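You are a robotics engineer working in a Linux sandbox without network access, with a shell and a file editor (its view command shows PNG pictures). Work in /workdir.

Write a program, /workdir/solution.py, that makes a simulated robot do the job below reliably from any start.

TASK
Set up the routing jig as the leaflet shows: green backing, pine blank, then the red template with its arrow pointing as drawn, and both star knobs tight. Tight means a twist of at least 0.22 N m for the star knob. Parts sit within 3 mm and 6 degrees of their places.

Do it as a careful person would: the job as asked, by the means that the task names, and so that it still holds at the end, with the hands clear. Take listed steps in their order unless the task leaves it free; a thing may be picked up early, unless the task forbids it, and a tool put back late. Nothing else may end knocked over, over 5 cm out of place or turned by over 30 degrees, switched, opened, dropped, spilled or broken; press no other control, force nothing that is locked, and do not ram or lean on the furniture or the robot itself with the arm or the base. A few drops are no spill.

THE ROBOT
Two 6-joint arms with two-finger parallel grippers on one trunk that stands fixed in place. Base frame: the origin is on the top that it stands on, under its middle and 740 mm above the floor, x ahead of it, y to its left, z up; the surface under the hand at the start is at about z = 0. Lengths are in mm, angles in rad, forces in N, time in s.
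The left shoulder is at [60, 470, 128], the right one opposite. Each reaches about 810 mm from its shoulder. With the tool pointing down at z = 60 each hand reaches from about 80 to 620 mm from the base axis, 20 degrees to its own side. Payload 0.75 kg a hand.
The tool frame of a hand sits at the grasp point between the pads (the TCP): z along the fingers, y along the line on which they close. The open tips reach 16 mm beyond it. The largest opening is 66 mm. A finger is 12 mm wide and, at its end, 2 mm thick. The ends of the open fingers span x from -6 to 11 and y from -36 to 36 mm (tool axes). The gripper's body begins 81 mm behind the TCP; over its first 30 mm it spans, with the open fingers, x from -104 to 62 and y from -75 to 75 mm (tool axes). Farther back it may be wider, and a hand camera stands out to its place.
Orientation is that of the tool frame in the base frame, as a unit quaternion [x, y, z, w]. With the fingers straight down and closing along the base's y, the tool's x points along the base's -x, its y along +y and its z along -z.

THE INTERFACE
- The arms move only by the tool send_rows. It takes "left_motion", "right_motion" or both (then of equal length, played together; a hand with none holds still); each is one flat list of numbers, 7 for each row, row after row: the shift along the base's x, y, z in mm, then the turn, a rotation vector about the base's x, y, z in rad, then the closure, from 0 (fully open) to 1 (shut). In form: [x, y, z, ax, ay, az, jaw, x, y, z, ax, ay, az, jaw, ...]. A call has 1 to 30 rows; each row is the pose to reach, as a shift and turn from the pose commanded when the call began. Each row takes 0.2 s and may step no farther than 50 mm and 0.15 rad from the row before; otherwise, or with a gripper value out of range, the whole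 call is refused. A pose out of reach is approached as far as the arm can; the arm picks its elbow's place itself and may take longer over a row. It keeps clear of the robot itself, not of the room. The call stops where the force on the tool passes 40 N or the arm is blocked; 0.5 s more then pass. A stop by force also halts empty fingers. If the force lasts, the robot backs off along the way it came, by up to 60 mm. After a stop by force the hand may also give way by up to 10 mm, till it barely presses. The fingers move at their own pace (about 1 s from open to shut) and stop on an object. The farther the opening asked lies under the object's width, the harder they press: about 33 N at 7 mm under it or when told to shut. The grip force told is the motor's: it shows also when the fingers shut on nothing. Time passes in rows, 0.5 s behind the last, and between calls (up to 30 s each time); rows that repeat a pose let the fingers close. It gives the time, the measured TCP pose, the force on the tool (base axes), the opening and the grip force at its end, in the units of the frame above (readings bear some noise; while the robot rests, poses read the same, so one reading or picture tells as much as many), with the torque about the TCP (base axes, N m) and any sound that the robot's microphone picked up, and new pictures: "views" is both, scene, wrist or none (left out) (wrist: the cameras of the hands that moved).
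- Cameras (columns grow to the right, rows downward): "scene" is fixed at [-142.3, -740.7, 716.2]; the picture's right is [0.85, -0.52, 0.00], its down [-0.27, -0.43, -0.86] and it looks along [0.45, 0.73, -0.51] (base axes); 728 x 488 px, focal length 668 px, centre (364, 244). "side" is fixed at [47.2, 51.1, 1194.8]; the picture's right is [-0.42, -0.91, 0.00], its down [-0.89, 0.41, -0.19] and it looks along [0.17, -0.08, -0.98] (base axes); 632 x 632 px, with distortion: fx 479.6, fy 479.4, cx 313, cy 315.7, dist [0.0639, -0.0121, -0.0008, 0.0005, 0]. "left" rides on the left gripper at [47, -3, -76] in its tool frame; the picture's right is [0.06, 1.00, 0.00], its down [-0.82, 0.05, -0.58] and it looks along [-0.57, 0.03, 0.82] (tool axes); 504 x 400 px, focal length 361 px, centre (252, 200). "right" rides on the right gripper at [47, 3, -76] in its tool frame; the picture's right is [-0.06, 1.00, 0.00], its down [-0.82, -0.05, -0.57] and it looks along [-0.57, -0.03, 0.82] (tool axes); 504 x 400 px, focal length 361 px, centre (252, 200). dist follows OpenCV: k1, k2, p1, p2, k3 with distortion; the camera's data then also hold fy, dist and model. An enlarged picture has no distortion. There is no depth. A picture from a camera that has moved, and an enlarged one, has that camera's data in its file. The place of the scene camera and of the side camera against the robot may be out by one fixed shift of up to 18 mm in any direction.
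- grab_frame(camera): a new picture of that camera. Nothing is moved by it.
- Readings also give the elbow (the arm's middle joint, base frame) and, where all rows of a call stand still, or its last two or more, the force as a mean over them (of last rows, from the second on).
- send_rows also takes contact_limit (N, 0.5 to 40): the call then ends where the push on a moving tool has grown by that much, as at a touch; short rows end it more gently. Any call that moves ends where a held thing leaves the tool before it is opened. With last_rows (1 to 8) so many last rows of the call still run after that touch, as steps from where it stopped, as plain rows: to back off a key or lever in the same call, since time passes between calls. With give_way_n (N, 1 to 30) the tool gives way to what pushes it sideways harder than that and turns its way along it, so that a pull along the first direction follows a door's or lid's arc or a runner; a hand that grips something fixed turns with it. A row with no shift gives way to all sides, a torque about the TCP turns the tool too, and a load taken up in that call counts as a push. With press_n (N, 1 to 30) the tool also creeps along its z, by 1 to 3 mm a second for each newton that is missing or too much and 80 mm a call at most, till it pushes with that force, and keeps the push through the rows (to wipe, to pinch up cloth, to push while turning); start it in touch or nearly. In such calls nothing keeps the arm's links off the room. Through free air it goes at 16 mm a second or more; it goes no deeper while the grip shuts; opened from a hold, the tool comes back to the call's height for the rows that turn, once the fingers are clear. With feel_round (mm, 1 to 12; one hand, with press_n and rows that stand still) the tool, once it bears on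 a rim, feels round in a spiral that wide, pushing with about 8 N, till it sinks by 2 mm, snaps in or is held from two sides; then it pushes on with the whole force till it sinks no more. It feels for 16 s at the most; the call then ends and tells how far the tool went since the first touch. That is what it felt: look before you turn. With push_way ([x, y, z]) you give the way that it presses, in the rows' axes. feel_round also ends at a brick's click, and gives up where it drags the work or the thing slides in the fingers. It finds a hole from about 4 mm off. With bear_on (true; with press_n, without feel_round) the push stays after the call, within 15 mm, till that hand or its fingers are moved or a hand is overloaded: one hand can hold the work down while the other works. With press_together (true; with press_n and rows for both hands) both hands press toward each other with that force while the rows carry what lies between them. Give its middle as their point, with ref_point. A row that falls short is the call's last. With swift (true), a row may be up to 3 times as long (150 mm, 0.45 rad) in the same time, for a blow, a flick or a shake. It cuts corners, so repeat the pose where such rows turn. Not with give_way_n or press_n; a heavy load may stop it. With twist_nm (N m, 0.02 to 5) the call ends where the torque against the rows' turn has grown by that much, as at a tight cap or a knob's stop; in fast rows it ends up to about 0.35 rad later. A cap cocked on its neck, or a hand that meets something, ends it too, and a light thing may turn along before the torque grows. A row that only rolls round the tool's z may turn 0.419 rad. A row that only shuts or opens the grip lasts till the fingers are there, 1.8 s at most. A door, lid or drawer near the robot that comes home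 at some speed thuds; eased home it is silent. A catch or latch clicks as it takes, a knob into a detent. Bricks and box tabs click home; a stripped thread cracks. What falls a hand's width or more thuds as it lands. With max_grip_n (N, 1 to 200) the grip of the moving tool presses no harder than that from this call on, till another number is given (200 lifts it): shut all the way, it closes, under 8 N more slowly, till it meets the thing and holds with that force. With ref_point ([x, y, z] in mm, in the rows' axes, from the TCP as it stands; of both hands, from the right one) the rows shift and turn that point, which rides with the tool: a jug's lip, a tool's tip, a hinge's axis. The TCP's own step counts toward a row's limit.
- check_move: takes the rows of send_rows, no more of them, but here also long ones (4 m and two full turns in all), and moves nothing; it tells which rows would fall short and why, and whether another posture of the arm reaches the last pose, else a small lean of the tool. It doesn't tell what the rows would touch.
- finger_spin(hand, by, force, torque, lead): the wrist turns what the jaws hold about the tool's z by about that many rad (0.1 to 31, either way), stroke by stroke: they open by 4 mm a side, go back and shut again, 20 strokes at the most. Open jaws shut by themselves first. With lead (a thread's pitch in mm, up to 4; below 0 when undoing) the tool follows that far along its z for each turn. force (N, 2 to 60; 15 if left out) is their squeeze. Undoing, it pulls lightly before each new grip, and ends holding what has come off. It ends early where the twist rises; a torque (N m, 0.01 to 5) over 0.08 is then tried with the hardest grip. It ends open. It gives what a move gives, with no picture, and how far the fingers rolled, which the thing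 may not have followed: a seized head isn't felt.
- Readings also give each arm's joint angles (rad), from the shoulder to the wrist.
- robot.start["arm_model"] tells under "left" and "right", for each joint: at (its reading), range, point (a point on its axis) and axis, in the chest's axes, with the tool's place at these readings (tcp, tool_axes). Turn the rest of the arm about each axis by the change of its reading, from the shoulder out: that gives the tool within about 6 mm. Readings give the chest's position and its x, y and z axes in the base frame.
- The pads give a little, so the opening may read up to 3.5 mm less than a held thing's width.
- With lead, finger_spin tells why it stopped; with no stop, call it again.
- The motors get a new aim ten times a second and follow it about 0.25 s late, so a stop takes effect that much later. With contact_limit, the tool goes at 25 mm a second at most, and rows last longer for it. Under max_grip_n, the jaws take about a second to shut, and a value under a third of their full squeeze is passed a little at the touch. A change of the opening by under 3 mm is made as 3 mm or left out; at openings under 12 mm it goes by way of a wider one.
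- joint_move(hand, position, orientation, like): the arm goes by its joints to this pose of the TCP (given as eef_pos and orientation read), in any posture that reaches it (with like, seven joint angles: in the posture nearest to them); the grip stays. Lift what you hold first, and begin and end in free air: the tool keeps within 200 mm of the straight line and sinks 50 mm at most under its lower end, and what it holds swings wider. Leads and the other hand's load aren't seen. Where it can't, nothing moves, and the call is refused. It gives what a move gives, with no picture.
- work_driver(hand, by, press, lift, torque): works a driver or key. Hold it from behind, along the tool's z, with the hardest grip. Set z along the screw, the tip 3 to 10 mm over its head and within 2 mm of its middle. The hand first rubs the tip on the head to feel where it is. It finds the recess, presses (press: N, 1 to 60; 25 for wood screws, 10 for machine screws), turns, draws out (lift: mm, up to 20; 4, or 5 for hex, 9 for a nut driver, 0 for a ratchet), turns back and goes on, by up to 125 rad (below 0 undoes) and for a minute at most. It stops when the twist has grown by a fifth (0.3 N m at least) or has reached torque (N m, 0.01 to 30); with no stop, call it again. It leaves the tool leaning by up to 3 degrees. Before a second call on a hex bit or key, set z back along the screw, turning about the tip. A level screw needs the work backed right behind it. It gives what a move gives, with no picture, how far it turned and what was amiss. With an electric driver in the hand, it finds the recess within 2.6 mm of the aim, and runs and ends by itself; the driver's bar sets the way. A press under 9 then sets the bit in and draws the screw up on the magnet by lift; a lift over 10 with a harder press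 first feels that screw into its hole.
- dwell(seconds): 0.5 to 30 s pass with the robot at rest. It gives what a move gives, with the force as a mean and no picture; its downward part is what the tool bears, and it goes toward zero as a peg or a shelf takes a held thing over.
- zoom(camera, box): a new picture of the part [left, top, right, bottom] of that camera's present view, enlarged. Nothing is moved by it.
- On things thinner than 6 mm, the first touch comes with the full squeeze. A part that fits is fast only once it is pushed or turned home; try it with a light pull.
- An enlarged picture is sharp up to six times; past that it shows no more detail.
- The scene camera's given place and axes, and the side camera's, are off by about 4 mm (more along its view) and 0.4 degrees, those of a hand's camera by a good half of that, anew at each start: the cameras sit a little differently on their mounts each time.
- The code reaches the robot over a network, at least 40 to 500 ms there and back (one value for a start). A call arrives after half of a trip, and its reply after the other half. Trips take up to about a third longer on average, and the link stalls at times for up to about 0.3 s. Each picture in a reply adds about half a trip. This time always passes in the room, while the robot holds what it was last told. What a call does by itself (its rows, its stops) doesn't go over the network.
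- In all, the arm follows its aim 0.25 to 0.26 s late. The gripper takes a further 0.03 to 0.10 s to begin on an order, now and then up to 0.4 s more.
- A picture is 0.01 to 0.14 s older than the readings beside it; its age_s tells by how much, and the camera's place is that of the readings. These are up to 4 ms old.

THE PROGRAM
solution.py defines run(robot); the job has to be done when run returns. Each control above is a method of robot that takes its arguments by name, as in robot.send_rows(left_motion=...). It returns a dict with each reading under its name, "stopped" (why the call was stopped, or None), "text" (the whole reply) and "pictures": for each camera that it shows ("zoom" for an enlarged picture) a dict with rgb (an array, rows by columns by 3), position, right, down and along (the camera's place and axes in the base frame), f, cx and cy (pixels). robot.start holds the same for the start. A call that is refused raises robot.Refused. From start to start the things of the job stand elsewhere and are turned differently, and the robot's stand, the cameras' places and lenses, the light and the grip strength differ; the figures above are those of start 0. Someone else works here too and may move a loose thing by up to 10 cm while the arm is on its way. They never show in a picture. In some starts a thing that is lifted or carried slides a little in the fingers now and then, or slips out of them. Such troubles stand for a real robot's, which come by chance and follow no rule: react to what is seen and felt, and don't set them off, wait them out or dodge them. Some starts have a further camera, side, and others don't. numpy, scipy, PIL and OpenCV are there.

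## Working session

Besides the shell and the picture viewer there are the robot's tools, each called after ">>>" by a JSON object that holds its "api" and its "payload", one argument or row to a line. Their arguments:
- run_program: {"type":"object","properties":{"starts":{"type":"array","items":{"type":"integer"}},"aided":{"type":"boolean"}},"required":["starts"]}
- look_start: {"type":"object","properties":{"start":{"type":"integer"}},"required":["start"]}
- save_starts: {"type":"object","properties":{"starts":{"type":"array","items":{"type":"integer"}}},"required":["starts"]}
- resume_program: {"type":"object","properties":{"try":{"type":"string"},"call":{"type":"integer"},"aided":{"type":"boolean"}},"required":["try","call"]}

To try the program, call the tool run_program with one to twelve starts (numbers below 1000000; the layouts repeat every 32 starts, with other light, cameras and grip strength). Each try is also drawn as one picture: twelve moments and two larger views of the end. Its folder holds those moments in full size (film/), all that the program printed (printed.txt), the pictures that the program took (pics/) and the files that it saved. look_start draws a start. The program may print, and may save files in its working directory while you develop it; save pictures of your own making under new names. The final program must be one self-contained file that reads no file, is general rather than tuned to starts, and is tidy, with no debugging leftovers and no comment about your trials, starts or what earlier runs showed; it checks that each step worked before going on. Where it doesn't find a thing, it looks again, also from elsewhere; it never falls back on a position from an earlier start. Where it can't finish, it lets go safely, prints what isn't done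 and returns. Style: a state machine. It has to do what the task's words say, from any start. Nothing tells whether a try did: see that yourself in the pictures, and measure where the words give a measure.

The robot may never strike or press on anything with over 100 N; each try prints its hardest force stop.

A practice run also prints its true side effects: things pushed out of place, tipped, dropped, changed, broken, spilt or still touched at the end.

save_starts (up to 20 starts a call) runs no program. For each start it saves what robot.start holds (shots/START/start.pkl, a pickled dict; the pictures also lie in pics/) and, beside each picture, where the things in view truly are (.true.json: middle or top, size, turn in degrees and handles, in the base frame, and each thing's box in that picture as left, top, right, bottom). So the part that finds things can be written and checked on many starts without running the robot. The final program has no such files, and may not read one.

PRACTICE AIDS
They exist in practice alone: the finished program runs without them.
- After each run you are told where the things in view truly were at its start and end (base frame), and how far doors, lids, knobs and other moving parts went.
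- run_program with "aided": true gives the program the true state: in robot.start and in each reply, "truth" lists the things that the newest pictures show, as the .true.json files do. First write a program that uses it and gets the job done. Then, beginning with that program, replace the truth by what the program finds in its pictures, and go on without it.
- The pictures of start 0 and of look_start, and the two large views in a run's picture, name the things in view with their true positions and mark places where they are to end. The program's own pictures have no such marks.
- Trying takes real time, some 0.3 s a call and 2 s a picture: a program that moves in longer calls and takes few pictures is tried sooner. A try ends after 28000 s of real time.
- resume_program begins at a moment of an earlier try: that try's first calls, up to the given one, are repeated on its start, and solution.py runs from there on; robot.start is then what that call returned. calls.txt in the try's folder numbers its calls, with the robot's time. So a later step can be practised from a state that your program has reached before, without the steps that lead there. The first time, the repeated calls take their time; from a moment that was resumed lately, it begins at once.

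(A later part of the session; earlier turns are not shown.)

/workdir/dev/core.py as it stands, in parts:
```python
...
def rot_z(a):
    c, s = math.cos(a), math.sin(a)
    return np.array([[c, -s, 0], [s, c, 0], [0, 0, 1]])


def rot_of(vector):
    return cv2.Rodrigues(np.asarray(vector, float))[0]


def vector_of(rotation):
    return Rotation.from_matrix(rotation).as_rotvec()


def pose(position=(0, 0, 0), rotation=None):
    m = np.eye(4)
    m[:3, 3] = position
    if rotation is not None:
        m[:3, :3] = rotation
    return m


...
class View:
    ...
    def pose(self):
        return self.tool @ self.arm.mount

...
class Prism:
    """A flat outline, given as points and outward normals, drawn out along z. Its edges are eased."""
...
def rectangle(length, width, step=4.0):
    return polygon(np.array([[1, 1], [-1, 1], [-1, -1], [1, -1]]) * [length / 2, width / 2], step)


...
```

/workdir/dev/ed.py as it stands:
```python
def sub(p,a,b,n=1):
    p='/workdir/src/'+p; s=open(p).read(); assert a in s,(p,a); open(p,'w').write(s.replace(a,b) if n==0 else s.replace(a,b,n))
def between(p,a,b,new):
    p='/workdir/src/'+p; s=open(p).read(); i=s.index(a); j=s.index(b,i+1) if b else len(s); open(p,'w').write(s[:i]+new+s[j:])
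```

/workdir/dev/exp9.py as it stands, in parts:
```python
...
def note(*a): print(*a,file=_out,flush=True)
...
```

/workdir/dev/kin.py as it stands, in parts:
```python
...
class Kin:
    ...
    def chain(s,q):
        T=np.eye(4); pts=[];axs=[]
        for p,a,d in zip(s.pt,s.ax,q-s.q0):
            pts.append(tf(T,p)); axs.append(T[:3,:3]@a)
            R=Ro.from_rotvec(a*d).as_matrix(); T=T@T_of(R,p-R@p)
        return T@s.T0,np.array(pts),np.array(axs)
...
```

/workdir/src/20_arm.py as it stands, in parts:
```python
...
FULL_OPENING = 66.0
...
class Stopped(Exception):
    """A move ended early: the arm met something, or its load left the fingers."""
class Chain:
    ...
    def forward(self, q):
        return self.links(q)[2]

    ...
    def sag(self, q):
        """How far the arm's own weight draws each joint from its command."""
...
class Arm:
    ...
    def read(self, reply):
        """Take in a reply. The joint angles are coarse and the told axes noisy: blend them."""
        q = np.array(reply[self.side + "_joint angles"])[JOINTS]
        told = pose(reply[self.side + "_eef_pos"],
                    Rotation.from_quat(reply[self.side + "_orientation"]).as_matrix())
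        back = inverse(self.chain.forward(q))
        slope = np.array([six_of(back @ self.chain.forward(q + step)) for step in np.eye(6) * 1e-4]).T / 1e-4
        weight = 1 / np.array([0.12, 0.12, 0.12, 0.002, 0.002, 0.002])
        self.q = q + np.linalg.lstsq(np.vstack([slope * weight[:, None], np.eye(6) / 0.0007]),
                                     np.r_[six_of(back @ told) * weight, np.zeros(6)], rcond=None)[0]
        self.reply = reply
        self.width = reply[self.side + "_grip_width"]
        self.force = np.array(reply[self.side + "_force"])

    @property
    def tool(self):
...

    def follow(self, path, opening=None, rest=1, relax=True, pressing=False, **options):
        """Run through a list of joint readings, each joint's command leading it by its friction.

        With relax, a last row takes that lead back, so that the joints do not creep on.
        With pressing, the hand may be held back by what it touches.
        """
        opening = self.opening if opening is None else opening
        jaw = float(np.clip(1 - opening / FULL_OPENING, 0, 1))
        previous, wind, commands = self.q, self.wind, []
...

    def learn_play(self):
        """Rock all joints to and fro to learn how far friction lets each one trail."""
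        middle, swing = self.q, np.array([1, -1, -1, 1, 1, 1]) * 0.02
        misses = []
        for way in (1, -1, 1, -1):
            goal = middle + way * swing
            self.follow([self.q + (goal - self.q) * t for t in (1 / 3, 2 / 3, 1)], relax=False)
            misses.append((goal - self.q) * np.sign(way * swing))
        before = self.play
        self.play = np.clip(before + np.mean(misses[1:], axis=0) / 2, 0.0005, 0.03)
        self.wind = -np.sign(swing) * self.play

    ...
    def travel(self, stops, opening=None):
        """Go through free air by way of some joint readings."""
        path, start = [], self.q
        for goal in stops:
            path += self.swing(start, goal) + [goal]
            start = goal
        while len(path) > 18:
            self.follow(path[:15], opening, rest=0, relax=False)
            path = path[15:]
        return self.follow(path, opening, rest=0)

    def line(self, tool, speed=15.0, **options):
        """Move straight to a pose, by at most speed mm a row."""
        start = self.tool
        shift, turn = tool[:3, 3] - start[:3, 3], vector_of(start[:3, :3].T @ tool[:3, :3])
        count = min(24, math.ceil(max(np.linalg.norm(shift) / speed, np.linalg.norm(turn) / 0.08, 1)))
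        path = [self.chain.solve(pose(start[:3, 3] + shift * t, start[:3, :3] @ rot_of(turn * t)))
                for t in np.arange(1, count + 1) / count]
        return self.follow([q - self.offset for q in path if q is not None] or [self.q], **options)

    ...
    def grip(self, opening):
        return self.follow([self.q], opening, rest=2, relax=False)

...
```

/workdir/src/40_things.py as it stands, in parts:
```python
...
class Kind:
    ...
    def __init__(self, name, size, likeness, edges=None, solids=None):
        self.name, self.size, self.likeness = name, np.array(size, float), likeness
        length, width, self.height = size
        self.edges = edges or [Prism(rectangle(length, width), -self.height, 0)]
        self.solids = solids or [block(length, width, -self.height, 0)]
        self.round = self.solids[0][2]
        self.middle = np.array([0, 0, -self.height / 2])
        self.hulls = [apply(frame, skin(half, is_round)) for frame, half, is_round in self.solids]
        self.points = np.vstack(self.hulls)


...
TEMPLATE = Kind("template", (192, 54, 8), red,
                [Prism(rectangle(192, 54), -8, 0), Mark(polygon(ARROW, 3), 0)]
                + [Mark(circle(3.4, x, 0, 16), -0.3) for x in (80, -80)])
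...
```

View /workdir/tmp/show.png

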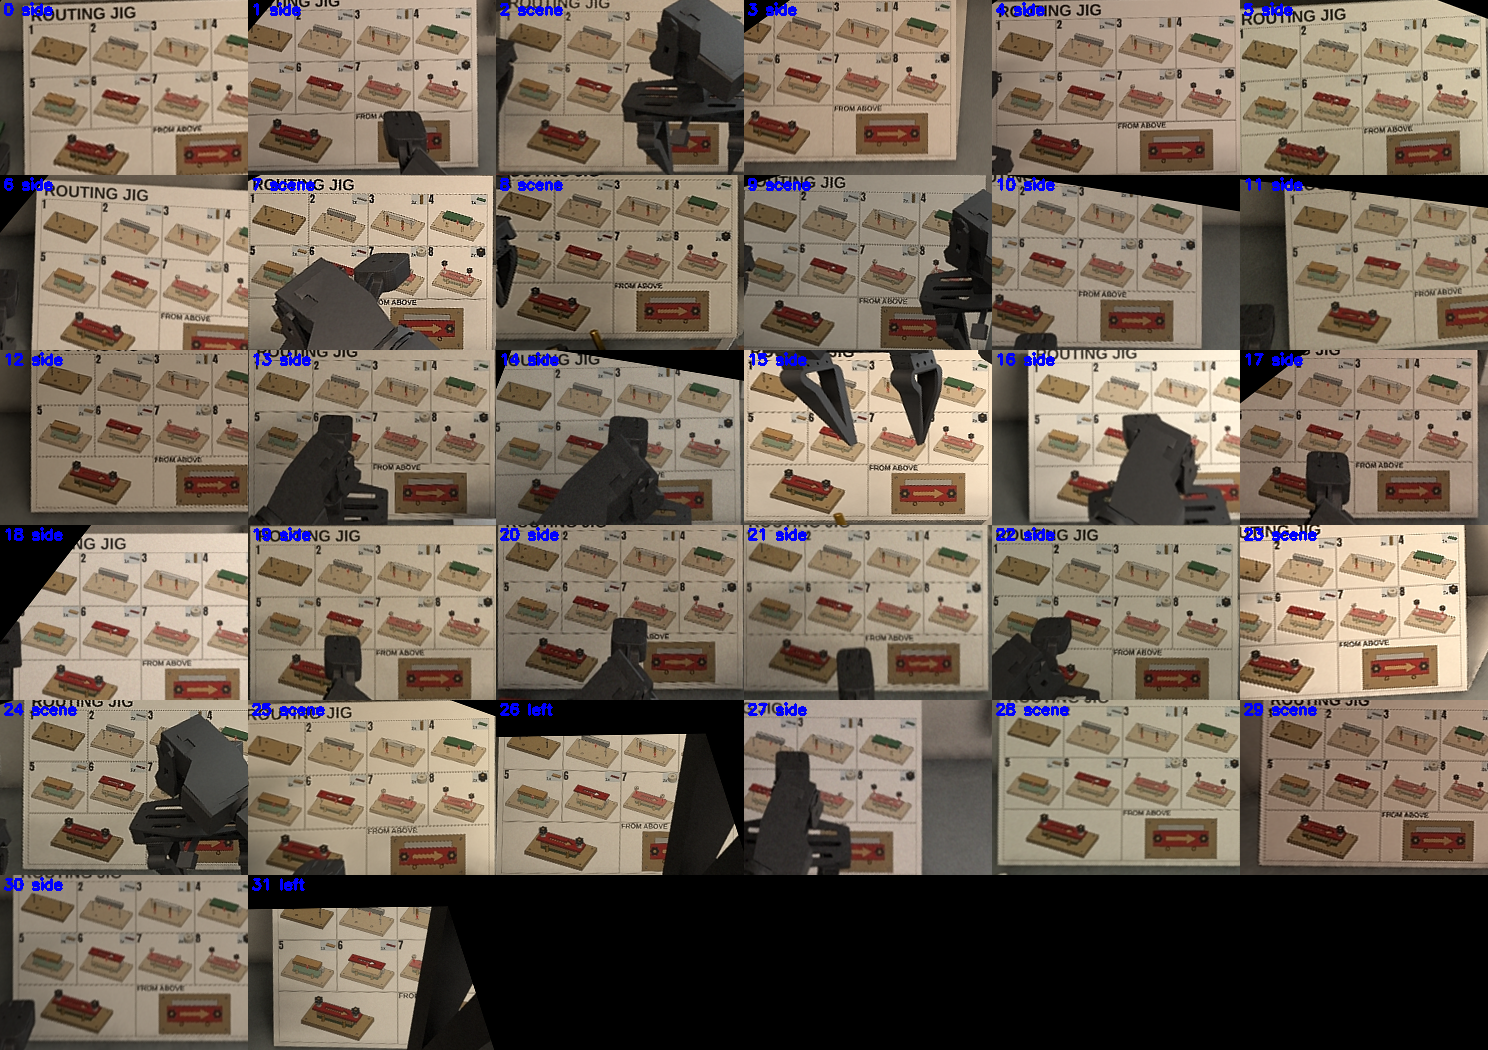

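```bash
cd /workdir/dev && python3 - <<'E'
from ed import *
sub('20_arm.py','''        self.force = np.array(reply[self.side + "_force"])
''','''        self.force = np.array(reply[self.side + "_force"])
        self.twist = reply[self.side + "_wrist_torque"][2]
''')
between('20_arm.py','    def follow(','    def learn_play(','''    def send(self, aims, opening, **options):
        """Run through commanded poses, and tell what stopped the arm, if anything."""
        first, jaw = self.command, float(np.clip(1 - opening / FULL_OPENING, 0, 1))
        self.opening = opening
        for start in range(0, len(aims), 30):
            rows = [float(value) for aim in aims[start:start + 30]
                    for value in (*(aim - first)[:3, 3], *vector_of(aim[:3, :3] @ first[:3, :3].T), jaw)]
            try:
                self.read(self.robot.send_rows(**{self.side + "_motion": rows, "views": "none", **options}))
            except self.robot.Refused as refusal:
                raise Stopped(refusal)
            if self.reply["stopped"] or "out of reach" in self.reply["text"]:
                self.wind = self.chain.sag(self.q)
                return self.reply["stopped"] or "out of reach"
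            first = aims[start:start + 30][-1]
        return None

    def follow(self, path, opening=None, rest=1, relax=True, pressing=False):
        """Run through a list of joint readings, each joint's command leading it by its friction.

        With relax, a last row takes that lead back, so that the joints do not creep on.
        With pressing, the hand may be held back by what it touches.
        """
        previous, wind, commands = self.q, self.wind, []
        for q in path:
            wind = np.clip(wind + self.play * (q - previous) / 0.0005, -self.play, self.play)
            commands.append(q + wind - self.chain.sag(q))
            previous = q
        commands += commands[-1:] * rest + [commands[-1] - wind] * relax
        aims = [self.command]
        for command in commands:
            last, aim = aims[-1], self.chain.forward(command)
            shift, turn = aim[:3, 3] - last[:3, 3], vector_of(last[:3, :3].T @ aim[:3, :3])
            parts = math.ceil(max(np.linalg.norm(shift) / 48, np.linalg.norm(turn) / 0.145, 1))
            aims += [pose(last[:3, 3] + shift * t, last[:3, :3] @ rot_of(turn * t))
                     for t in np.arange(1, parts + 1) / parts]
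        stop = self.send(aims[1:], self.opening if opening is None else opening)
        if stop:
            raise Stopped(stop)
        lead = wind + previous - self.q
        self.wind = (lead if pressing else np.clip(lead, -self.play, self.play)) - wind * relax

    def feel(self, width, force):
        """Press down, feel round for a hole, and push on till the hand sinks no more."""
        stop = self.send([self.command], self.opening, press_n=force, feel_round=width, push_way=[0, 0, -1])
        note("feel", stop)

    def roll(self, angle, opening, step=0.41, **options):
        """Set the fingers, then turn the hand about its own axis. Tell whether a twist ended the turn."""
        count, commanded = math.ceil(abs(angle) / step), self.q + self.wind
        stop = self.send([self.command @ pose(rotation=rot_z(angle * row / count))
                          for row in range(opening == self.opening, count + 1)], opening, **options)
        if stop and "torque" not in stop:
            raise Stopped(stop)
        if not stop:
            self.wind = np.r_[(commanded - self.q)[:5], math.copysign(self.play[5], self.chain.sign * angle)]
        return bool(stop)

    @property
    def roll_left(self):
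        """How far the hand can still turn about its own axis, clockwise as seen from the wrist."""
        return self.chain.limits[5, 1] - 0.15 - self.chain.sign * self.q[5]

''')
between('20_arm.py','        while len(path) > 18:','    def line(','''        self.follow(path, opening, rest=0)

''')
sub('20_arm.py','        return self.follow([q - self.offset','        self.follow([q - self.offset')
sub('20_arm.py','        return self.follow([self.q], opening, rest=2','        self.follow([self.q], opening, rest=2')
sub('40_things.py','self.edges = edges or [Prism(rectangle(length, width), -self.height, 0)]','self.edges = edges or [Prism(rectangle(length, width), -self.height, 0, 0.6)]')
sub('40_things.py','[Prism(rectangle(192, 54), -8, 0),','[Prism(rectangle(192, 54), -8, 0, 0.6),')
E
cd ..; grep -n "at grasp\|^down\|reached\|^placed" runs/016*/out.txt | cut -c1-140; python3 dev/moves.py 016 158 165 2>&1 | cut -c1-220; cat dev/moves.py
```

```text
35:at grasp [-0.59  0.43  1.55 -0.11 -0.16  0.03] [ 0. -0.  0.]
54:reached [ 0.16  0.57  0.77 -0.02 -0.15 -0.25]
56:placed [ 0.53  0.15 -0.13 -0.38 -0.43 -0.1 ] s1.00 n0.57
63:at grasp [-1.13  0.68  1.04 -0.08 -0.15 -0.06] [-2.  1. -0.]
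83:reached [ 1.62 -0.45 -4.84  0.01 -5.14  0.  ]
85:placed [ 0.73 -0.53 -2.7   0.42 -2.64  0.01] s0.92 n1.00
92:at grasp [-0.47 -0.18  2.33  0.31 -0.19 -0.28] [-1.  0. -1.]
112:reached [ 1.91 -0.14 -4.46  0.73 -5.6   0.25]
114:placed [ 0.8  -0.02 -1.14 -0.61 -3.44 -0.04] s0.88 n1.00
121:at grasp [-0.45  0.26  2.37 -0.05 -0.03  0.14] [0. 0. 0.]
136:down 21.5 [-0.25 -0.11  2.03] [-0. -0. -1.]
137:down 21.5 [-0.53  0.23  2.08] [-0.  0. -1.]
140:reached [-0.22 -0.54 23.55  0.    0.13  0.11]
142:placed [ 0.29 -0.24 -1.09 -0.02 -0.2  -0.42] s0.94 n0.62
149:at grasp [-0.96 -2.49  6.29  0.7  -0.36  0.02] [-1.  3.  0.]
162:down 8 [-1.64 -0.09 -0.43] [-1.  0. -2.]
163:down 4 [-1.02 -0.41  3.53] [-4.  2.  4.]
166:reached [ 0.42 -1.07  7.58  0.04 -0.17  0.06]
168:placed [ 0.02 -0.71 -0.76  0.3   0.08 -0.22] s0.91 n0.53
175:at grasp [-1.6   0.31 -0.66 -0.07 -0.15  0.33] [ 1.  0. -0.]
191:reached [ 0.17  0.6   0.65 -0.06 -0.15 -0.03]
193:placed [-0.49  0.38  1.54  0.08 -0.06 -0.07] s0.90 n0.63
200:at grasp [-0.15 -0.38  1.37  0.13  0.01 -0.12] [-1. -2.  0.]
221:reached [ 0.5  -0.66 -0.57 -0.07 -1.38  0.11]
223:placed [-0.3  -0.91  1.34 -0.43  0.12  0.01] s0.74 n1.00
230:at grasp [-0.34  0.31  1.14 -0.06  0.31  0.04] [-0.  1. -0.]
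250:reached [-0.39 -0.08  0.87  0.31 -1.73  0.56]
252:placed [-0.47  0.52  1.88 -0.05 -0.04  0.07] s0.74 n1.00
259:at grasp [-1.42  0.74 -0.11  0.15 -0.37 -0.2 ] [-1.  0.  0.]
276:reached [ 3.11 -0.36 -0.1   0.58 -6.97 -0.23]
373:placed [ 2.83  1.03 -6.7  -0.34  2.7  29.98] s0.77 n1.00
380:at grasp [-0.84  0.41  0.48 -0.03 -0.22  0.22] [ 0.  1. -0.]
395:reached [ 3.8   0.79  1.02  0.04 -0.07  1.08]
491:placed [ 2.53  0.5  -5.27  0.44  2.01  3.85] s0.82 n1.00
158 zoom zoom
159 send_rows l 6 rows [  0.31  -3.62 -43.5 ] jaw 0.00 | t262.7 [283.7 -66.   40.2] cmd-pos [ 0.76 -4.83 63.66] F [-2.6  5.7 -1.1] w 65.9  
160 send_rows l 3 rows [-0.71  1.68 -9.56] jaw 0.00 | t264.1 [284.  -65.7  32.7] cmd-pos [-0.26 -3.45 61.6 ] F [ 1.  -3.   0.2] w 65.9  
161 send_rows l 3 rows [-0.87 -0.41 -7.28] jaw 0.00 | t265.3 [283.1 -65.5  23. ] cmd-pos [-0.23 -4.06 64.02] F [ 1.4 -1.8  0.7] w 65.9  
162 send_rows l 3 rows [-0.54  0.19  2.43] jaw 0.00 | t266.5 [281.8 -62.8  19.2] cmd-pos [ 0.54 -6.57 70.25] F [-0.9  3.   0. ] w 65.9  
163 send_rows l 3 rows [-0.25  0.59 -1.45] jaw 1.00 | t268.2 [282.  -63.   19.2] cmd-pos [ 0.09 -5.77 68.8 ] F [-0.8  1.4 -0.2] w 55.1  
164 send_rows l 3 rows [-0.04  0.13 20.99] jaw 1.00 | t269.4 [280.7 -60.   25.6] cmd-pos [ 1.35 -8.64 83.4 ] F [ 0.4 -0.3 -2.5] w 55.1  
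165 send_rows l 5 rows [ 0.69 -1.73 32.65] jaw 1.00 | t271.0 [283.  -65.1  68.9] cmd-pos [-0.27 -5.26 72.75] F [-1.   4.1 -2.2] w 55.1  
from lib import *; import sys
L=loadlog(sys.argv[1]); a,b=int(sys.argv[2]),int(sys.argv[3])
cmd={'left':np.zeros(3),'right':np.zeros(3)}; first={h:np.array(L['start'][h+'_eef_pos']) for h in cmd}
for i,l in enumerate(L['log']):
    r=l['r']; A=l['args']; h='right' if 'right_motion' in A or A.get('hand')=='right' or A.get('camera')=='right' else 'left'; s=''
    if l['name']=='send_rows':
        R=np.array(A[h+'_motion']).reshape(-1,7); cmd[h]+=R[-1,:3]; s='%d rows %s jaw %.2f'%(len(R),R[-1,:3],R[-1,6])
    if a<=i<=b:
        if h+'_eef_pos' in r: print(i,l['name'],h[0],s,'| t%.1f'%r['time'],np.array(r[h+'_eef_pos']),'cmd-pos',first[h]+cmd[h]-r[h+'_eef_pos'],'F',np.array(r[h+'_force']),'w',r[h+'_grip_width'],r['stopped'] or '',{k:v for k,v in A.items() if 'motion' not in k and k!='views'} or '')
        else: print(i,l['name'],l['tag'])
```

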